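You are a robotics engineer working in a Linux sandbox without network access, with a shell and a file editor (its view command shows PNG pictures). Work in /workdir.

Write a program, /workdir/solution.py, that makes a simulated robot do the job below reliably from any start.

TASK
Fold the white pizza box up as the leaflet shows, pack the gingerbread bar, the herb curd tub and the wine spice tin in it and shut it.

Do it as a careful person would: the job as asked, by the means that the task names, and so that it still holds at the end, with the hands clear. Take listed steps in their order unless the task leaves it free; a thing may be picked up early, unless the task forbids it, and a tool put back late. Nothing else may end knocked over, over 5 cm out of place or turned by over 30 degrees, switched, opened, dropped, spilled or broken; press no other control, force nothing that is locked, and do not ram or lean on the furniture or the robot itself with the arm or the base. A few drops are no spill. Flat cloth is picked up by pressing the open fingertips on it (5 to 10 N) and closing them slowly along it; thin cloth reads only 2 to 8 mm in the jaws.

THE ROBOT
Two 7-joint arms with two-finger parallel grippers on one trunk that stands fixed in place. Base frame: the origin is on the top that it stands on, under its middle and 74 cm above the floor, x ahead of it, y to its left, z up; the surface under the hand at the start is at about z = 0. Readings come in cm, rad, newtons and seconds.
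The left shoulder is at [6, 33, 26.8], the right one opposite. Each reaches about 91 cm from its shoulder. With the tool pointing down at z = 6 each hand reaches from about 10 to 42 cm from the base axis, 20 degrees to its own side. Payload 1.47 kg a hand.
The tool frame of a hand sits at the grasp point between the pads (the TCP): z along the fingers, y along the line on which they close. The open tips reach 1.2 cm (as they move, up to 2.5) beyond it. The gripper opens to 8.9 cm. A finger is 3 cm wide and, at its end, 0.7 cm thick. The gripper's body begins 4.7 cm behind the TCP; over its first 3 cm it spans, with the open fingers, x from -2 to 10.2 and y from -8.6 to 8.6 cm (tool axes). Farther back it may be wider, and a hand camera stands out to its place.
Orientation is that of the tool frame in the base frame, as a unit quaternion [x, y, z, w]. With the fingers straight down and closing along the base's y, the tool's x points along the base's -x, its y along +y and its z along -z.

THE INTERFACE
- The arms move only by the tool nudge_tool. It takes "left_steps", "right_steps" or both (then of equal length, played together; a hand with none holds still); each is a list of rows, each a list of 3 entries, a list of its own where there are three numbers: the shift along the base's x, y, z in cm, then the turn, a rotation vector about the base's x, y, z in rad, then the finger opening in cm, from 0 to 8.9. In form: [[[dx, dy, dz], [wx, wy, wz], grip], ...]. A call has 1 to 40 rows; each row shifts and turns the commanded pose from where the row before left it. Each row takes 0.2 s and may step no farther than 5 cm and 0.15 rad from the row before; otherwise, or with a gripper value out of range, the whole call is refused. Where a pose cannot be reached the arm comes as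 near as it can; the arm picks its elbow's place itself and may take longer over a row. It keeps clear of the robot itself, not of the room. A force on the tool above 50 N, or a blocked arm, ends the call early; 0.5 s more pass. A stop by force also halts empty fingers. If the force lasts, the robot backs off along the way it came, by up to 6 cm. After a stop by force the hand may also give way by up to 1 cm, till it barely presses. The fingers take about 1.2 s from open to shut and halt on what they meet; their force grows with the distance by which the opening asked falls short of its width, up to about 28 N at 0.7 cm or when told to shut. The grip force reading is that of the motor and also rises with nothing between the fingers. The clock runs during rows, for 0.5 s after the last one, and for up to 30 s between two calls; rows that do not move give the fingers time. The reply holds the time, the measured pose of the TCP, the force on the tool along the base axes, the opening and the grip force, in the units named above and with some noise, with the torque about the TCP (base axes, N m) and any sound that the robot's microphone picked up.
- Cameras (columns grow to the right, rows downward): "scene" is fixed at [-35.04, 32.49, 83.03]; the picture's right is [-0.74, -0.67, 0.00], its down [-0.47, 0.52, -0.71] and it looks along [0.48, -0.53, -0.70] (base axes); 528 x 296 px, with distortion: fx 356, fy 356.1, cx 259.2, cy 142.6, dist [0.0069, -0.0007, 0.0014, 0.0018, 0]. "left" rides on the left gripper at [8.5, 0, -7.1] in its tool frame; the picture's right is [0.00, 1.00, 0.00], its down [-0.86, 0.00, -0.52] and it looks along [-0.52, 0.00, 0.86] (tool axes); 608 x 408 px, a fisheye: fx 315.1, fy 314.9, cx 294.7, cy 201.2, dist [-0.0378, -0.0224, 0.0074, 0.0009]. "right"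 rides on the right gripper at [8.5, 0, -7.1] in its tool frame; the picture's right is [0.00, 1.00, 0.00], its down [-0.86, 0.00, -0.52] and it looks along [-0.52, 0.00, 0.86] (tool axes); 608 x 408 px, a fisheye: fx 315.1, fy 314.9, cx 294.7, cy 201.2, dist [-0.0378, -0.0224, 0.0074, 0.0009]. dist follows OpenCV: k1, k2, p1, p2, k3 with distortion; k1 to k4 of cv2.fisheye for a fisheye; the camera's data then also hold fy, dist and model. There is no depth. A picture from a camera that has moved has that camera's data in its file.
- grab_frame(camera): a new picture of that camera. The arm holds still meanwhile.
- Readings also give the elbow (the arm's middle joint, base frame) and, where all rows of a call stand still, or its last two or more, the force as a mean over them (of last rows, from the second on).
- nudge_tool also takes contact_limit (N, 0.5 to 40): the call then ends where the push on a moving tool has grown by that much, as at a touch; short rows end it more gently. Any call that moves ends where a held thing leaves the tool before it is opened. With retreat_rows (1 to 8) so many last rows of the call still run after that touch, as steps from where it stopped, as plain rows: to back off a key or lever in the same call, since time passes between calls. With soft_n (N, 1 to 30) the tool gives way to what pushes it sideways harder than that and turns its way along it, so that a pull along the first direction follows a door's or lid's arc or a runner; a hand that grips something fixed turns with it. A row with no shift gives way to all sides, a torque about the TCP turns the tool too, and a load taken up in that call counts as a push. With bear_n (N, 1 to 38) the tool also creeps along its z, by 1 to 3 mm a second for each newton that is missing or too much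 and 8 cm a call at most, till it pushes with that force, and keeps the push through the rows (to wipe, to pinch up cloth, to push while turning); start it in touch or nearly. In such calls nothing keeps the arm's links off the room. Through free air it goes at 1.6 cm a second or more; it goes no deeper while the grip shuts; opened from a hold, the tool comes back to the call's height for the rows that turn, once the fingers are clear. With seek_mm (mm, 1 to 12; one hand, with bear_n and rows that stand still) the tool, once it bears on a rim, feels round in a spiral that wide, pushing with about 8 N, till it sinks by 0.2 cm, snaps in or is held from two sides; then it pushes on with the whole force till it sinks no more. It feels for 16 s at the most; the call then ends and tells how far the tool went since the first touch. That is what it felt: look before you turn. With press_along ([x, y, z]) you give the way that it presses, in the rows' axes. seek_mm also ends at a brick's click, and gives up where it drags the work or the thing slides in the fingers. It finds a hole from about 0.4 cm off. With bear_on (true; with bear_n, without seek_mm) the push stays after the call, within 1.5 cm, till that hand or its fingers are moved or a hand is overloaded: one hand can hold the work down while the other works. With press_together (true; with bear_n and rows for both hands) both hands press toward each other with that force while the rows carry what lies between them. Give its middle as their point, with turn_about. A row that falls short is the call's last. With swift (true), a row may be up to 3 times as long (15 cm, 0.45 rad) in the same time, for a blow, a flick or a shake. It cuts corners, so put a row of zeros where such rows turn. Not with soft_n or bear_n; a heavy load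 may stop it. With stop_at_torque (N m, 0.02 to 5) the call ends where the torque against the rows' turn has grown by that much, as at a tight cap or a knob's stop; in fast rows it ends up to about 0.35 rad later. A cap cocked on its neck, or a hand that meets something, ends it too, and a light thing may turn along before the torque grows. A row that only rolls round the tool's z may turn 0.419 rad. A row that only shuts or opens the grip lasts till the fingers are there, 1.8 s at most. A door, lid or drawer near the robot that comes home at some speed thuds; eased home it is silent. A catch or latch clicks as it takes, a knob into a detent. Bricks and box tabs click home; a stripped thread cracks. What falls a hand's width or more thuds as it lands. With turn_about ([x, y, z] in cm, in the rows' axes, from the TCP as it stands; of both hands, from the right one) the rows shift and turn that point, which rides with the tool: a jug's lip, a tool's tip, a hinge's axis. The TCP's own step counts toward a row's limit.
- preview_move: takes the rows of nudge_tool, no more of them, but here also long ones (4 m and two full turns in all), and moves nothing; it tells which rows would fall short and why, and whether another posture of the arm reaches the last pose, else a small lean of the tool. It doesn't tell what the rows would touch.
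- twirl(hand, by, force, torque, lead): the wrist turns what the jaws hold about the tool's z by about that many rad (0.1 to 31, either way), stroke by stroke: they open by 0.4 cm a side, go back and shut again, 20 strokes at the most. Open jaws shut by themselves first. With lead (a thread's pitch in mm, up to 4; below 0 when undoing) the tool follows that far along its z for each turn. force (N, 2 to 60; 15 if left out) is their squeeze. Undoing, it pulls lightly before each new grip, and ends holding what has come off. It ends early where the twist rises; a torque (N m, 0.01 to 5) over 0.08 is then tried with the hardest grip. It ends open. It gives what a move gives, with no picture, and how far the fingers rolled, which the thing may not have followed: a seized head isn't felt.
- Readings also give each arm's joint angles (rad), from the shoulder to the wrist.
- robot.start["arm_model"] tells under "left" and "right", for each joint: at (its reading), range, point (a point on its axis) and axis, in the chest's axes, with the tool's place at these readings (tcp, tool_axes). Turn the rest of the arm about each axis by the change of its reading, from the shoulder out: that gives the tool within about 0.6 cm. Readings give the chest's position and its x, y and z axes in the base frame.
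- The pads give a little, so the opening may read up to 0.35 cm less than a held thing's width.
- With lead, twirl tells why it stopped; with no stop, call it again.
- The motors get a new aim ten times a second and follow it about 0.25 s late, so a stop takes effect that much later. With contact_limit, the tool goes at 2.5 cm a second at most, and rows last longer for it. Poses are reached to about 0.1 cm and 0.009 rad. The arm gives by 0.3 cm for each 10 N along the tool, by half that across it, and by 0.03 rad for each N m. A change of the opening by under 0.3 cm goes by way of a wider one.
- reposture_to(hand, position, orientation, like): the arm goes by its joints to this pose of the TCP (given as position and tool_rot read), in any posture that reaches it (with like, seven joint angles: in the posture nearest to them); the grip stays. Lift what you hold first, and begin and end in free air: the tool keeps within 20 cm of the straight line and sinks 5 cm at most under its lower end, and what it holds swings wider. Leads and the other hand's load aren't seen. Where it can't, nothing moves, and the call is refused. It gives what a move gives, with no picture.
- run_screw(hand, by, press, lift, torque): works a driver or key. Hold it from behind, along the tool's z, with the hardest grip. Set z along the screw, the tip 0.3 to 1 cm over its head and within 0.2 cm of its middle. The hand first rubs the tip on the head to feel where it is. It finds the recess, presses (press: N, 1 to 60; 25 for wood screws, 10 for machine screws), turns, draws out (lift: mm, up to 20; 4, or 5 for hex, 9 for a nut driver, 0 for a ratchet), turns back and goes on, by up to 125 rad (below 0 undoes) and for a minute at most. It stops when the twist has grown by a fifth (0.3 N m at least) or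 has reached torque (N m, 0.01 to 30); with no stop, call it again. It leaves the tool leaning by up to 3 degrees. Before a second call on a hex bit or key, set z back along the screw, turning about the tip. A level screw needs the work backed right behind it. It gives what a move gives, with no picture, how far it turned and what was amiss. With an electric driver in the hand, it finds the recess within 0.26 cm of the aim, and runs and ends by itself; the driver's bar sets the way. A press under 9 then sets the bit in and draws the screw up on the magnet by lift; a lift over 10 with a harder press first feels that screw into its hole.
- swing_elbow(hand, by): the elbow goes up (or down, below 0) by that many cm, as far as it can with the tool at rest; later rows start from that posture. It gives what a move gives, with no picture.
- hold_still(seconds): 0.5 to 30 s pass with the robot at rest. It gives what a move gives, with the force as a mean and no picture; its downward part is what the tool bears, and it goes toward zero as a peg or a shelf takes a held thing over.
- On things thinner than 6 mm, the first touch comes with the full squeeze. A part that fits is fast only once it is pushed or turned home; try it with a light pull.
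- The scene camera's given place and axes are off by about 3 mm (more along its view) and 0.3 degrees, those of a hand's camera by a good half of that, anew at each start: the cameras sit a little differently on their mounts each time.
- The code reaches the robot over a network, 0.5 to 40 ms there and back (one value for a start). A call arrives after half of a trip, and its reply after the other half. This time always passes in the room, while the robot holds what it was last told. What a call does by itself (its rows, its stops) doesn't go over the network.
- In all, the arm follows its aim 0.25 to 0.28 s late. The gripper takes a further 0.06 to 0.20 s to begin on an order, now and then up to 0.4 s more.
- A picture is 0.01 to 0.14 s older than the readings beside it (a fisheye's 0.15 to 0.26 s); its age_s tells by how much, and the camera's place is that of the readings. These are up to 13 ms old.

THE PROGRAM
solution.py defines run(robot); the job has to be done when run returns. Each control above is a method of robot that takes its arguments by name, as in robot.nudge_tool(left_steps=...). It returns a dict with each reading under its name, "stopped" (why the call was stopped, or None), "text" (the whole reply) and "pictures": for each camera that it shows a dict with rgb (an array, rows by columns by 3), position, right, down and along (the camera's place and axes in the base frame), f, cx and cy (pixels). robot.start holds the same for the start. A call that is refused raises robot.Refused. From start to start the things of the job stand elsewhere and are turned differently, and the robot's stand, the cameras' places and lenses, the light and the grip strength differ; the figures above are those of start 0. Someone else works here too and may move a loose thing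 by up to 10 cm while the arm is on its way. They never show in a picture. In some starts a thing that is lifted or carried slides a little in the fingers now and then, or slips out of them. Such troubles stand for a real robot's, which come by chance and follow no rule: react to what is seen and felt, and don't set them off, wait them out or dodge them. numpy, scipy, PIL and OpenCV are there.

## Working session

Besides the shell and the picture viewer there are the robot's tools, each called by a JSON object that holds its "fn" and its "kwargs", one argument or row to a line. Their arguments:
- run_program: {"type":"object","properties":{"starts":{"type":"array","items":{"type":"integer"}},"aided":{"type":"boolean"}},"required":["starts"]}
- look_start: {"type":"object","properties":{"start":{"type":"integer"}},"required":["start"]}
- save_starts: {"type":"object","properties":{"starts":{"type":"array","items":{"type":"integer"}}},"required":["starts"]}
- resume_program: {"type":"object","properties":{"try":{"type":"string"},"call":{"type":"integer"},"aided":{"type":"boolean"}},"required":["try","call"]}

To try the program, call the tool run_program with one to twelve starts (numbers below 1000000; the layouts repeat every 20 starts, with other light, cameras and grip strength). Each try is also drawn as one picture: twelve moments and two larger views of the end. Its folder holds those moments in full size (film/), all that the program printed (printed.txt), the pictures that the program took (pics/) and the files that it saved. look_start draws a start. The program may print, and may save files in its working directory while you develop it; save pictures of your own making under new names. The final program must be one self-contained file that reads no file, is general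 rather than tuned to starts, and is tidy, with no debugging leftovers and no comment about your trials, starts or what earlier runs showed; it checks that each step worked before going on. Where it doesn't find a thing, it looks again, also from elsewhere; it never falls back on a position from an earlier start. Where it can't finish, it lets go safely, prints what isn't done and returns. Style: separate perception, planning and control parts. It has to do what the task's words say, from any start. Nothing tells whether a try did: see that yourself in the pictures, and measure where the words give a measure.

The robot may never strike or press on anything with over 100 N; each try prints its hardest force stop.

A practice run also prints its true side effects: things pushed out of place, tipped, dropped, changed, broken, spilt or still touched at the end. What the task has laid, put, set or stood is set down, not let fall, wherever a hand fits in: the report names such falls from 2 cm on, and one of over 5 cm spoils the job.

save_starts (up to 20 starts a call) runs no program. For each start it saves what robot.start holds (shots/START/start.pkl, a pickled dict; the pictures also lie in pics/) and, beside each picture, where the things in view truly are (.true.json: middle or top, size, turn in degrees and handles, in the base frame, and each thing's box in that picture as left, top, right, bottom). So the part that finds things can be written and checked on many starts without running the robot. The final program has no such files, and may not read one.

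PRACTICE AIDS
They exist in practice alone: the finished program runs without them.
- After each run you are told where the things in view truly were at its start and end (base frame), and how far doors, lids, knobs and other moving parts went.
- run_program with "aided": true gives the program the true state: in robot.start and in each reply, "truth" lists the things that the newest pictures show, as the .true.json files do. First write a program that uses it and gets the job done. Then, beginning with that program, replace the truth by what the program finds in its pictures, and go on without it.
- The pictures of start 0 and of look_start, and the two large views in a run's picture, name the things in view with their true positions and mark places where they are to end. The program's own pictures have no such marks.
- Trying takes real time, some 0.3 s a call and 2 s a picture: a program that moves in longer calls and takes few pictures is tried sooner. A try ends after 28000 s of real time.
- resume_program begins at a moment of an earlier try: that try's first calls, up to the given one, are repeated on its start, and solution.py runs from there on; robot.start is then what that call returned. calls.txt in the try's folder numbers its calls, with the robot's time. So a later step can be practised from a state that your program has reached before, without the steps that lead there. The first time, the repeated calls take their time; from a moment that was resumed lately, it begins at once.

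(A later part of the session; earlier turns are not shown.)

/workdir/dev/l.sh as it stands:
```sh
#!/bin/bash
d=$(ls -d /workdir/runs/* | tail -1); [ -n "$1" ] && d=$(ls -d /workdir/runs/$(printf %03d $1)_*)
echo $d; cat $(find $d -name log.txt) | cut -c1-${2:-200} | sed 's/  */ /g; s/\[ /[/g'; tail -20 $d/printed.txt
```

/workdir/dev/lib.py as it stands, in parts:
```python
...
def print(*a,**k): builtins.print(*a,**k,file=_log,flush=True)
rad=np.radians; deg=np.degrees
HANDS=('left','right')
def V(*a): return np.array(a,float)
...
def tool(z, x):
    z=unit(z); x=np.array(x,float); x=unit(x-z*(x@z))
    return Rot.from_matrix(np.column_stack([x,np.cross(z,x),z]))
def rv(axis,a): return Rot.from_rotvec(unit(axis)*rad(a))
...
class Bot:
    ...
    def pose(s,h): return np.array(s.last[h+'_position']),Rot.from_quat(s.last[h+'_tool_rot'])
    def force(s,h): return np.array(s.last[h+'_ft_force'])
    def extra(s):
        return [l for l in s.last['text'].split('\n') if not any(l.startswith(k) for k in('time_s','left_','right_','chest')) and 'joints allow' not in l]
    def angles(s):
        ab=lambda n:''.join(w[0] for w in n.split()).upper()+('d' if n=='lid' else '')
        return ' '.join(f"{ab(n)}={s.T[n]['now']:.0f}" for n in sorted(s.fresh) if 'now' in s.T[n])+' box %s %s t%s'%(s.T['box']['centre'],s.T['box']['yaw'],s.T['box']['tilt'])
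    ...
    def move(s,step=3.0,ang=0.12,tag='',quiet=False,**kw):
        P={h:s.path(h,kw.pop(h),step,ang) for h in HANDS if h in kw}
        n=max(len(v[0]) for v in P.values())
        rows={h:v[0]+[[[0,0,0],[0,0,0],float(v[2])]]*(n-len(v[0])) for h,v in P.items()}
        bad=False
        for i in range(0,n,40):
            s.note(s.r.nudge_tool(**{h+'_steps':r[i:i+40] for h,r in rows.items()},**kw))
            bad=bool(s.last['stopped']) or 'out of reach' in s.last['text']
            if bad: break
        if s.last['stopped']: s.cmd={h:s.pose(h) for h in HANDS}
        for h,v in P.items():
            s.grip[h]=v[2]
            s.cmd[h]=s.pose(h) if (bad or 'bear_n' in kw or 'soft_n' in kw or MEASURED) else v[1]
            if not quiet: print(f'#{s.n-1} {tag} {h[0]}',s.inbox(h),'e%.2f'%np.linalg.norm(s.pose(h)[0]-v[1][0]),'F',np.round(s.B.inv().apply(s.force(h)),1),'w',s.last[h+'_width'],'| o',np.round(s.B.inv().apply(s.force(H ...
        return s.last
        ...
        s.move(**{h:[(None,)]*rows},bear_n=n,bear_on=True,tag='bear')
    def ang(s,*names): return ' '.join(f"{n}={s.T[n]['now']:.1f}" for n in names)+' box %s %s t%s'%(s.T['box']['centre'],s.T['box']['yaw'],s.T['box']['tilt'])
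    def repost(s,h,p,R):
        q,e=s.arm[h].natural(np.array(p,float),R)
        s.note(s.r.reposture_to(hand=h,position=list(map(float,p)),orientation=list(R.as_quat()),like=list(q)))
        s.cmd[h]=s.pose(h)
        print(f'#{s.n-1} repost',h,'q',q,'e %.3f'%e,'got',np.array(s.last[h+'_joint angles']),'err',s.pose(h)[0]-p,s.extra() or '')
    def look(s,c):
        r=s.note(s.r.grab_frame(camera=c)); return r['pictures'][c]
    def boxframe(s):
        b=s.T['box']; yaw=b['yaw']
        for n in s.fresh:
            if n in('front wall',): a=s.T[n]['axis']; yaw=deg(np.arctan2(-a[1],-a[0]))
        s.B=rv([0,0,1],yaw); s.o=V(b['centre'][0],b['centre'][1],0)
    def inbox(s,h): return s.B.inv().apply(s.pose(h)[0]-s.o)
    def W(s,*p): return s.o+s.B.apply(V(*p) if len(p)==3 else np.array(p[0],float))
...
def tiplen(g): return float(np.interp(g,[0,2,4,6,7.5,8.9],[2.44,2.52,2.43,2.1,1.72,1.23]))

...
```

```bash
cd /workdir
python3 - <<'E'
s=open('dev/lib.py').read()
s=s.replace("""        for n in s.fresh:
            if n in('front wall',): a=s.T[n]['axis']; yaw=deg(np.arctan2(-a[1],-a[0]))
        s.B=rv([0,0,1],yaw); s.o=V(b['centre'][0],b['centre'][1],0)""","""        M={'left side':(-8.12,0),'right side':(8.12,0),'front wall':(0,-8.65),'back wall':(0,8.65)}
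        A=[(0,0)]+[M[n] for n in M if n in s.fresh]; Q=[b['centre'][:2]]+[s.T[n]['pivot'][:2] for n in M if n in s.fresh]
        A=np.array(A,float); Q=np.array(Q); a=A-A.mean(0); q=Q-Q.mean(0)
        ys=[yaw]
        if len(A)>2: ys+=[yaw+(deg(np.arctan2((a[:,0]*q[:,1]-a[:,1]*q[:,0]).sum(),(a*q).sum()))-yaw+180)%360-180]*2
        s.B=rv([0,0,1],np.mean(ys)); s.o=V(*Q.mean(0),0)-s.B.apply(V(*A.mean(0),0))""")
s=s.replace("""    def ang(s,*names): return ' '.join(f"{n}={s.T[n]['now']:.1f}" for n in names)""","""    def ang(s,*names): return ' '.join(f"{n}={s.T[n]['now']:.1f}" if n in s.fresh else n+'=?' for n in names)""")
s=s.replace("""        print(f'#{s.n-1} repost',h,'q',q,'e %.3f'%e,'got',np.array(s.last[h+'_joint angles']),'err',s.pose(h)[0]-p,s.extra() or '')""",
"""        print(f'#{s.n-1} repost',h,'e %.3f'%e,np.array(s.last[h+'_joint angles']))""")
s=s.replace("if not quiet: print(","if not quiet or bad: print(")
open('dev/lib.py','w').write(s)
E
cat > dev/prim.py <<'E'
Z=V(0,0,1)
STILL=[(None,)]*2
def other(h): return HANDS[h=='left']
def fbox(b,h): return b.B.inv().apply(b.force(h))
def tippose(b,P,Rb,g,toward=None):
    """TCP pose that puts the tip (middle, or the pad edge of the finger on side `toward`) at box point P."""
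    y=0 if toward is None else np.sign(Rb.apply([0,1,0])@toward)*g/2
    return (b.W(np.array(P,float)-Rb.apply([0,y,tiplen(g)])),b.B*Rb,g)
def tipnow(b,h,toward=None):
    p,R=b.pose(h); R=b.B.inv()*R; g=b.last[h+'_width']
    y=0 if toward is None else np.sign(R.apply([0,1,0])@toward)*g/2
    return b.inbox(h)+R.apply([0,y,tiplen(g)])
def down(cam,lean=(0,0,0)):
    """tool down, camera toward cam, body leaning by the vector lean (degrees)"""
    R=tool([0,0,-1],cam); lean=np.array(lean,float)
    return R if not lean.any() else rv(np.cross(Z,lean),np.linalg.norm(lean))*R
def hold(b,h,P,Rb,g=6,depth=.8):
    b.move(**{h:[tippose(b,(P[0],P[1],max(1,tipnow(b,h)[2])),Rb,g),tippose(b,(P[0],P[1],.9),Rb,g)]},quiet=True)
    b.move(**{h:[tippose(b,(P[0],P[1],.3-depth),Rb,g)]+STILL},step=.08,tag='hold')
def rise(b,h,z=8):
    p=b.cmd[h][0].copy(); p[2]=z; b.move(**{h:[(p,)]},quiet=True)
def peel(b,h,H,out,L,Rb,g,N,top,name):
    """friction lift of a flat panel's edge; H hinge point (box frame, z=0)"""
    def at(r,a): return tippose(b,H+r*(np.cos(rad(a))*out+np.sin(rad(a))*Z)+.02*Z,Rb,g,out)
    def push(a): return fbox(b,h)@(np.cos(rad(a))*out+np.sin(rad(a))*Z)
    b.move(**{h:[tippose(b,H+(L+.7)*out+Z*max(1,tipnow(b,h)[2]),Rb,g,out),tippose(b,H+(L+.7)*out+Z*.7,Rb,g,out)]},quiet=True)
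    b.move(**{h:[at(L+.7,0),at(L,0)]},step=.12,quiet=True)
    r=L; a=0; log=[]
    for k in range(8):
        r-=np.clip((N-push(0))*.05,.05,.3)
        b.move(**{h:[at(r,0)]+STILL},step=.1,quiet=True)
        if push(0)>N*.85: break
    log.append('r%.2f N%.1f'%(r,push(0)))
    while a<top:
        r-=np.clip((N-push(a))*.05,-.2,.25); a+=top/6
        b.move(**{h:[at(r,a)]+STILL},step=.25,quiet=True)
        log.append('%.0f:r%.2f N%.1f %.0f'%(a,r,push(a),b.T[name]['now']))
        if push(a)<N*.25: break
    print('peel',name,log)
    b.move(**{h:[at(L+.3,a),tippose(b,H+(L+.8)*out+Z*L*np.sin(rad(a)),Rb,g,out)]},step=.4,quiet=True)
    print(b.ang(name))
def side(b,h,sg,cam,y=0):
    name='left side' if sg<0 else 'right side'
    out=V(sg,0,0); g=3.5; Rb=down(cam,out*7); H=V(sg*8.1,y,0)
    peel(b,h,H,out,4.85,Rb,g,12,36,name)
    def P(x,z): return tippose(b,H+x*out+z*Z,Rb,g,out)
    b.move(**{h:[P(5.5,.4),P(4.8,.4),P(4.1,1.3),P(3.3,2.2),P(2.2,3.0),P(1.0,3.5),P(0,3.7)]+STILL},step=.5,quiet=True)
    goal=106
    x=0
    for k in range(5):
        t=tipnow(b,h,out)-H-.15*Z; r=np.hypot(t@out,t[2]); a=deg(np.arctan2(t[2],t@out))+deg(.15/r)
        print('  felt %.1f'%a,fbox(b,h),b.ang(name))
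        if a>goal-.7: break
        x-=rad(goal-a)*r; b.move(**{h:[P(x,3.7)]+STILL},step=.2,quiet=True)
    b.move(**{h:[P(1.2,3.7),P(1.2,7)]},step=.7,quiet=True)
    print(b.ang(name))
E
cat dev/lib.py dev/prim.py - > solution.py <<'E'
def run(robot):
    b=Bot(robot); b.boxframe()
    b.move(right=[(b.W(-5,15,28),None,3.5)],left=[(b.W(-5,-20,28),None,6)],quiet=True)
    b.repost('right',b.W(-11,3,15),b.B*down([0,1,0]))
    b.repost('left',b.W(3.5,-2,15),b.B*down([1,0,0]))
    b.look('right')
    hold(b,'left',(3.5,-2),down([1,0,0]))
    side(b,'right',-1,[0,1,0],1)
    print(b.last['left_joint angles'],b.last['right_joint angles'])
    rise(b,'left',14); rise(b,'right',14)
    b.move(left=[(b.W(0,-12,18),)],right=[(b.W(-5,12,18),)],quiet=True)
    b.repost('right',b.W(-3.5,8,15),b.B*down([-1,0,0]))
    b.repost('left',b.W(11,-5,15),b.B*down([0,-1,0]))
    b.look('left'); b.boxframe()
    hold(b,'right',(-3.5,0),down([-1,0,0]))
    side(b,'left',1,[0,-1,0],-1)
    print(b.last['left_joint angles'],b.last['right_joint angles'])
    b.look('left'); print(b.angles())
E
```

```text
(no output)
```

{"fn": "run_program", "kwargs": {
  "starts": [6],
  "aided": true
}}

```text
start 6: the program crashed; ended at 9 s after 3 calls; force stops 0; side effects: none; picture: runs/015_start6/film.png
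truly, at the start (base frame, cm): white pizza box middle [21.2, 4.0, 0.2], turned -175.0 degrees; gingerbread bar middle [21.7, -33.9, 1.0], turned -2.0 degrees; white pizza box inside top [21.2, 3.8, 0.3], turned -175.0 degrees; herb curd tub middle [23.3, 29.7, 1.3], turned 98.0 degrees; wine spice tin middle [29.3, 38.3, 1.1], turned -86.0 degrees; leaflet middle [49.1, -4.3, 13.3], turned -91.0 degrees; white pizza box left back ear middle [32.7, -6.0, 0.2], turned to 0.0 degrees (shut 90.0, open 0.0); white pizza box left side middle [31.7, 4.9, 0.2], turned to 0.0 degrees (shut 90.0, open 0.0); white pizza box left lid wing middle [32.7, -17.0, 0.2], turned to 0.0 degrees (shut 90.0, open 0.0); white pizza box back wall middle [22.2, -7.1, 0.2], turned to -0.0 degrees (shut 90.0, open 0.0); white pizza box left front ear middle [30.7, 16.1, 0.2], turned to -0.0 degrees (shut 90.0, open 0.0); white pizza box lid middle [23.2, -17.6, 0.2], turned to 0.0 degrees (shut 90.0, open 0.0); white pizza box front wall middle [20.2, 15.0, 0.2], turned to -0.0 degrees (shut 90.0, open 0.0); white pizza box right back ear middle [11.7, -8.0, 0.2], turned to 0.0 degrees (shut 90.0, open 0.0); white pizza box wall top middle [19.9, 17.7, 0.2], turned to -0.0 degrees (shut 90.0, open 0.0); white pizza box lid flap middle [24.1, -27.6, 0.2], turned to 0.0 degrees (shut 90.0, open 0.0)
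truly, at the end (base frame, cm): white pizza box middle [21.2, 4.0, 0.2], turned -175.0 degrees; gingerbread bar middle [21.7, -33.9, 1.0], turned -2.0 degrees; white pizza box inside top [21.2, 3.8, 0.3], turned -175.0 degrees; herb curd tub middle [23.3, 29.7, 1.3], turned 98.0 degrees; wine spice tin middle [29.3, 38.3, 1.1], turned -86.0 degrees; white pizza box left side middle [31.7, 4.9, 0.2], turned to 0.0 degrees (shut 90.0, open 0.0); white pizza box left back ear middle [32.7, -6.0, 0.2], turned to 0.0 degrees (shut 90.0, open 0.0); leaflet middle [49.1, -4.3, 13.3], turned -91.0 degrees; white pizza box back wall middle [22.2, -7.1, 0.2], turned to -0.0 degrees (shut 90.0, open 0.0); white pizza box left front ear middle [30.7, 16.1, 0.2], turned to -0.0 degrees (shut 90.0, open 0.0); white pizza box front wall middle [20.2, 15.0, 0.2], turned to -0.0 degrees (shut 90.0, open 0.0); white pizza box left lid wing middle [32.7, -17.0, 0.2], turned to 0.0 degrees (shut 90.0, open 0.0); white pizza box wall top middle [19.9, 17.7, 0.2], turned to -0.0 degrees (shut 90.0, open 0.0); white pizza box lid middle [23.2, -17.6, 0.2], turned to 0.0 degrees (shut 90.0, open 0.0); white pizza box right side middle [10.7, 3.0, 0.2], turned to 0.0 degrees (shut 90.0, open 0.0); white pizza box inner wall middle [19.7, 20.4, 0.2], turned to 0.0 degrees (shut 90.0, open 0.0)
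truly, parts that move: white pizza box left back ear turns from 90 (shut) to 0 (open) degrees: 0 at the start, 0 to 0 on the way, 0 at the end; white pizza box left side turns from 90 (shut) to 0 (open) degrees: 0 at the start, 0 to 0 on the way, 0 at the end; white pizza box left lid wing turns from 90 (shut) to 0 (open) degrees: 0 at the start, 0 to 0 on the way, 0 at the end; white pizza box back wall turns from 90 (shut) to 0 (open) degrees: -0 at the start, -0 to -0 on the way, -0 at the end; white pizza box left front ear turns from 90 (shut) to 0 (open) degrees: -0 at the start, -0 to -0 on the way, -0 at the end; white pizza box lid turns from 90 (shut) to 0 (open) degrees: 0 at the start, 0 to 0 on the way, 0 at the end; white pizza box front wall turns from 90 (shut) to 0 (open) degrees: -0 at the start, -0 to -0 on the way, -0 at the end; white pizza box right back ear turns from 90 (shut) to 0 (open) degrees: 0 at the start, 0 to 0 on the way, 0 at the end
Traceback (most recent call last):
  File "solution.py", line 193, in run
    b.repost('left',b.W(3.5,-2,15),b.B*down([1,0,0]))
    ~~~~~~~~^^^^^^^^^^^^^^^^^^^^^^^^^^^^^^^^^^^^^^^^^
  File "solution.py", line 114, in repost
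    s.note(s.r.reposture_to(hand=h,position=list(map(float,p)),orientation=list(R.as_quat()),like=list(q)))
           ~~~~~~~~~~~~~~~~^^^^^^^^^^^^^^^^^^^^^^^^^^^^^^^^^^^^^^^^^^^^^^^^^^^^^^^^^^^^^^^^^^^^^^^^^^^^^^^
Refused: it found no way there; nothing moved
```

```bash
cd /workdir; dev/l.sh "" 260
```

```text
/workdir/runs/015_start6
#2 repost right e 0.000 [0.82 -0. 0.1 2.28 -0. 0.86 2.41]
Traceback (most recent call last):
  File "solution.py", line 193, in run
    b.repost('left',b.W(3.5,-2,15),b.B*down([1,0,0]))
    ~~~~~~~~^^^^^^^^^^^^^^^^^^^^^^^^^^^^^^^^^^^^^^^^^
  File "solution.py", line 114, in repost
    s.note(s.r.reposture_to(hand=h,position=list(map(float,p)),orientation=list(R.as_quat()),like=list(q)))
           ~~~~~~~~~~~~~~~~^^^^^^^^^^^^^^^^^^^^^^^^^^^^^^^^^^^^^^^^^^^^^^^^^^^^^^^^^^^^^^^^^^^^^^^^^^^^^^^
Refused: it found no way there; nothing moved
```

```bash
cd /workdir; cat dev/lib.py dev/prim.py - > solution.py <<'E'
import re
def probe(b,h,d,g,n=40):
    r=b.r.preview_move(**{h+'_steps':[[list(np.array(d,float)/n),[0,0,0],g]]*n})
    return r
def first(r):
    m=re.search(r'rows? (\d+)',r['text']); return int(m.group(1)) if m else None
def run(robot):
    b=Bot(robot); b.boxframe(); b.B=Rot.identity(); b.o=V(0,0,0)
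    b.move(right=[(V(26,-12,28),)],left=[(V(26,22,28),)],quiet=True)
    k=0
    for cr,cl in (([0,-1,0],[0,1,0]),([1,0,0],[0,1,0]),([1,0,0],[1,0,0]),([0,1,0],[0,1,0])):
        b.repost('right',V(24,-8,8),down(cr)); b.repost('left',V(24,22,8),down(cl))
        for g in (0,3.5,8.9):
            b.move(right=[(None,None,g)],left=[(V(24,17,8),None,g)],quiet=True)
            r=probe(b,'left',[0,-20,0],g)
            if k==0: print(r)
            k+=1
            print(cr,cl,g,'gap',25-.5*((first(r) or 41)-1),r['text'][:100])
        b.move(left=[(V(24,22,8),)],quiet=True)
    b.move(right=[(V(30,-30,20),)],quiet=True)
    for c in ([1,0,0],[0,1,0],[-1,0,0]):
        b.repost('left',V(24,0,10),down(c))
        for y in (0,8):
            for z in (3,10,20):
                b.move(left=[(V(24,y,z),None,3.5)],quiet=True)
                r=probe(b,'left',[-30,0,0],3.5)
                print(c,y,z,'xmin',24-.75*((first(r) or 41)-1),r['text'][:110].replace('\n',' '))
    b.repost('left',V(20,10,10),down([1,0,0]))
    b.move(left=[(V(20,5,10),tool([-.8,-.3,-.5],[0,0,-1]),8.9)])
    b.look('left')
E
```

```text
(no output)
```

{"fn": "run_program", "kwargs": {
  "starts": [6],
  "aided": true
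}}

```text
start 6: the program ran to its end; ended at 85 s after 80 calls; force stops 0; side effects: none; picture: runs/016_start6/film.png
truly, at the start (base frame, cm): white pizza box middle [21.2, 4.0, 0.2], turned -175.0 degrees; gingerbread bar middle [21.7, -33.9, 1.0], turned -2.0 degrees; white pizza box inside top [21.2, 3.8, 0.3], turned -175.0 degrees; herb curd tub middle [23.3, 29.7, 1.3], turned 98.0 degrees; wine spice tin middle [29.3, 38.3, 1.1], turned -86.0 degrees; leaflet middle [49.1, -4.3, 13.3], turned -91.0 degrees; white pizza box left back ear middle [32.7, -6.0, 0.2], turned to 0.0 degrees (shut 90.0, open 0.0); white pizza box left side middle [31.7, 4.9, 0.2], turned to 0.0 degrees (shut 90.0, open 0.0); white pizza box left lid wing middle [32.7, -17.0, 0.2], turned to 0.0 degrees (shut 90.0, open 0.0); white pizza box back wall middle [22.2, -7.1, 0.2], turned to -0.0 degrees (shut 90.0, open 0.0); white pizza box left front ear middle [30.7, 16.1, 0.2], turned to -0.0 degrees (shut 90.0, open 0.0); white pizza box lid middle [23.2, -17.6, 0.2], turned to 0.0 degrees (shut 90.0, open 0.0); white pizza box front wall middle [20.2, 15.0, 0.2], turned to -0.0 degrees (shut 90.0, open 0.0); white pizza box right back ear middle [11.7, -8.0, 0.2], turned to 0.0 degrees (shut 90.0, open 0.0); white pizza box wall top middle [19.9, 17.7, 0.2], turned to -0.0 degrees (shut 90.0, open 0.0); white pizza box lid flap middle [24.1, -27.6, 0.2], turned to 0.0 degrees (shut 90.0, open 0.0)
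truly, at the end (base frame, cm): white pizza box middle [21.2, 4.0, 0.2], turned -175.0 degrees; gingerbread bar middle [21.7, -33.9, 1.0], turned -2.0 degrees; white pizza box inside top [21.2, 3.8, 0.3], turned -175.0 degrees; herb curd tub middle [23.3, 29.7, 1.3], turned 98.0 degrees; wine spice tin middle [29.3, 38.3, 1.1], turned -86.0 degrees; white pizza box right side middle [10.7, 3.0, 0.2], turned to 0.0 degrees (shut 90.0, open 0.0); white pizza box front wall middle [20.2, 15.0, 0.2], turned to -0.0 degrees (shut 90.0, open 0.0); white pizza box left side middle [31.7, 4.9, 0.2], turned to 0.0 degrees (shut 90.0, open 0.0); white pizza box back wall middle [22.2, -7.1, 0.2], turned to -0.0 degrees (shut 90.0, open 0.0); white pizza box wall top middle [19.9, 17.7, 0.2], turned to -0.0 degrees (shut 90.0, open 0.0); white pizza box right front ear middle [9.7, 14.2, 0.2], turned to -0.0 degrees (shut 90.0, open 0.0); white pizza box right back ear middle [11.7, -8.0, 0.2], turned to 0.0 degrees (shut 90.0, open 0.0); white pizza box left front ear middle [30.7, 16.1, 0.2], turned to -0.0 degrees (shut 90.0, open 0.0); white pizza box inner wall middle [19.7, 20.4, 0.2], turned to 0.0 degrees (shut 90.0, open 0.0); white pizza box left back ear middle [32.7, -6.0, 0.2], turned to 0.0 degrees (shut 90.0, open 0.0); white pizza box lid flap middle [24.1, -27.6, 0.2], turned to 0.0 degrees (shut 90.0, open 0.0)
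truly, parts that move: white pizza box left back ear turns from 90 (shut) to 0 (open) degrees: 0 at the start, 0 to 0 on the way, 0 at the end; white pizza box left side turns from 90 (shut) to 0 (open) degrees: 0 at the start, 0 to 0 on the way, 0 at the end; white pizza box left lid wing turns from 90 (shut) to 0 (open) degrees: 0 at the start, 0 to 0 on the way, 0 at the end; white pizza box back wall turns from 90 (shut) to 0 (open) degrees: -0 at the start, -0 to -0 on the way, -0 at the end; white pizza box left front ear turns from 90 (shut) to 0 (open) degrees: -0 at the start, -0 to -0 on the way, -0 at the end; white pizza box lid turns from 90 (shut) to 0 (open) degrees: 0 at the start, 0 to 0 on the way, 0 at the end; white pizza box front wall turns from 90 (shut) to 0 (open) degrees: -0 at the start, -0 to -0 on the way, -0 at the end; white pizza box right back ear turns from 90 (shut) to 0 (open) degrees: 0 at the start, 0 to 0 on the way, 0 at the end
```

```bash
cd /workdir; dev/l.sh "" 700 | grep -v repost | cut -c1-500 | head -50
```

```text
/workdir/runs/016_start6
{'stopped': None, 'text': 'left hand would fall short: row 36, 37, 38, 39, 40 (row 36: the arm would meet the other arm; short by 0.5 cm and 0.0 rad; no clear posture reaches the last pose from here; it does with the tool turned by [-0.192, -0.192, 0.0] rad about the base axes)', 'left hand would fall short': 'row 36, 37, 38, 39, 40 (row 36: the arm would meet the other arm; short by 0.5 cm and 0.0 rad; no clear posture reaches the last pose from here; it does with the tool turned by [-0.192, -0
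[0, -1, 0] [0, 1, 0] 0 gap 7.5 left hand would fall short: row 36, 37, 38, 39, 40 (row 36: the arm would meet the other arm; short 
[0, -1, 0] [0, 1, 0] 3.5 gap 7.5 left hand would fall short: row 36, 37, 38, 39, 40 (row 36: the arm would meet the other arm; short 
[0, -1, 0] [0, 1, 0] 8.9 gap 7.5 left hand would fall short: row 36, 37, 38, 39, 40 (row 36: the arm would meet the other arm; short 
[1, 0, 0] [0, 1, 0] 0 gap 8.0 left hand would fall short: row 35, 36, 37, 38, 39, 40 (row 35: the arm would meet the other arm; sh
[1, 0, 0] [0, 1, 0] 3.5 gap 8.0 left hand would fall short: row 35, 36, 37, 38, 39, 40 (row 35: the arm would meet the other arm; sh
[1, 0, 0] [0, 1, 0] 8.9 gap 8.0 left hand would fall short: row 35, 36, 37, 38, 39, 40 (row 35: the arm would meet the other arm; sh
[1, 0, 0] [1, 0, 0] 0 gap 8.0 left hand would fall short: row 35, 36, 37, 38, 39, 40 (row 35: the arm would meet the other arm; sh
[1, 0, 0] [1, 0, 0] 3.5 gap 8.0 left hand would fall short: row 35, 36, 37, 38, 39, 40 (row 35: the arm would meet the other arm; sh
[1, 0, 0] [1, 0, 0] 8.9 gap 8.0 left hand would fall short: row 35, 36, 37, 38, 39, 40 (row 35: the arm would meet the other arm; sh
[0, 1, 0] [0, 1, 0] 0 gap 8.0 left hand would fall short: row 35, 36, 37, 38, 39, 40 (row 35: the arm would meet the other arm; sh
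[0, 1, 0] [0, 1, 0] 3.5 gap 8.0 left hand would fall short: row 35, 36, 37, 38, 39, 40 (row 35: the arm would meet the other arm; sh
[0, 1, 0] [0, 1, 0] 8.9 gap 8.0 left hand would fall short: row 35, 36, 37, 38, 39, 40 (row 35: the arm would meet the other arm; sh
[1, 0, 0] 0 3 xmin 7.5 left hand would fall short: row 23, 24, 25, 26, 27, 28, 29, 30, 31, 32, 33, 34, 35, 36, 37, 38, 39, 40 (row 23
[1, 0, 0] 0 10 xmin 5.25 left hand would fall short: row 26, 27, 28, 29, 30, 31, 32, 33, 34, 35, 36, 37, 38, 39, 40 (row 26: the arm wo
[1, 0, 0] 0 20 xmin 3.0 left hand would fall short: row 29, 30, 31, 32, 33, 34, 35, 36, 37, 38, 39, 40 (row 29: the arm would meet the
[1, 0, 0] 8 3 xmin 3.75 left hand would fall short: row 28, 29, 30, 31, 32, 33, 34, 35, 36, 37, 38, 39, 40 (row 28: the arm would meet
[1, 0, 0] 8 10 xmin 0.75 left hand would fall short: row 32, 33, 34, 35, 36, 37, 38, 39, 40 (row 32: the arm would meet the robot's bod
[1, 0, 0] 8 20 xmin -1.5 left hand would fall short: row 35, 36, 37, 38, 39, 40 (row 35: the arm would meet the robot's body; short by 
[0, 1, 0] 0 3 xmin 10.5 left hand would fall short: row 19, 20, 21, 22, 23, 24, 25, 26, 27, 28, 29, 30, 31, 32, 33, 34, 35, 36, 37, 38
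[0, 1, 0] 0 10 xmin 7.5 left hand would fall short: row 23, 24, 25, 26, 27, 28, 29, 30, 31, 32, 33, 34, 35, 36, 37, 38, 39, 40 (row 23
[0, 1, 0] 0 20 xmin 5.25 left hand would fall short: row 26, 27, 28, 29, 30, 31, 32, 33, 34, 35, 36, 37, 38, 39, 40 (row 26: the arm wo
[0, 1, 0] 8 3 xmin -6.0 every row is in reach
[0, 1, 0] 8 10 xmin -6.0 every row is in reach
[0, 1, 0] 8 20 xmin -6.0 every row is in reach
[-1, 0, 0] 0 3 xmin 12.75 left hand would fall short: row 16, 17, 18, 19, 20, 21, 22, 23, 24, 25, 26, 27, 28, 29, 30, 31, 32, 33, 34, 35
[-1, 0, 0] 0 10 xmin 10.5 left hand would fall short: row 19, 20, 21, 22, 23, 24, 25, 26, 27, 28, 29, 30, 31, 32, 33, 34, 35, 36, 37, 38
[-1, 0, 0] 0 20 xmin 8.25 left hand would fall short: row 22, 23, 24, 25, 26, 27, 28, 29, 30, 31, 32, 33, 34, 35, 36, 37, 38, 39, 40 (ro
[-1, 0, 0] 8 3 xmin 4.5 left hand would fall short: row 27, 28, 29, 30, 31, 32, 33, 34, 35, 36, 37, 38, 39, 40 (row 27: the arm would 
[-1, 0, 0] 8 10 xmin 0.75 left hand would fall short: row 32, 33, 34, 35, 36, 37, 38, 39, 40 (row 32: the arm would meet the robot's bod
[-1, 0, 0] 8 20 xmin -1.5 left hand would fall short: row 35, 36, 37, 38, 39, 40 (row 35: the arm would meet the robot's body; short by 
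#49 l [19.98 4.82 10.12] e0.22 F [-0.2 0.1 0.4] w 8.89 | o [1. -0. 1.] 
```

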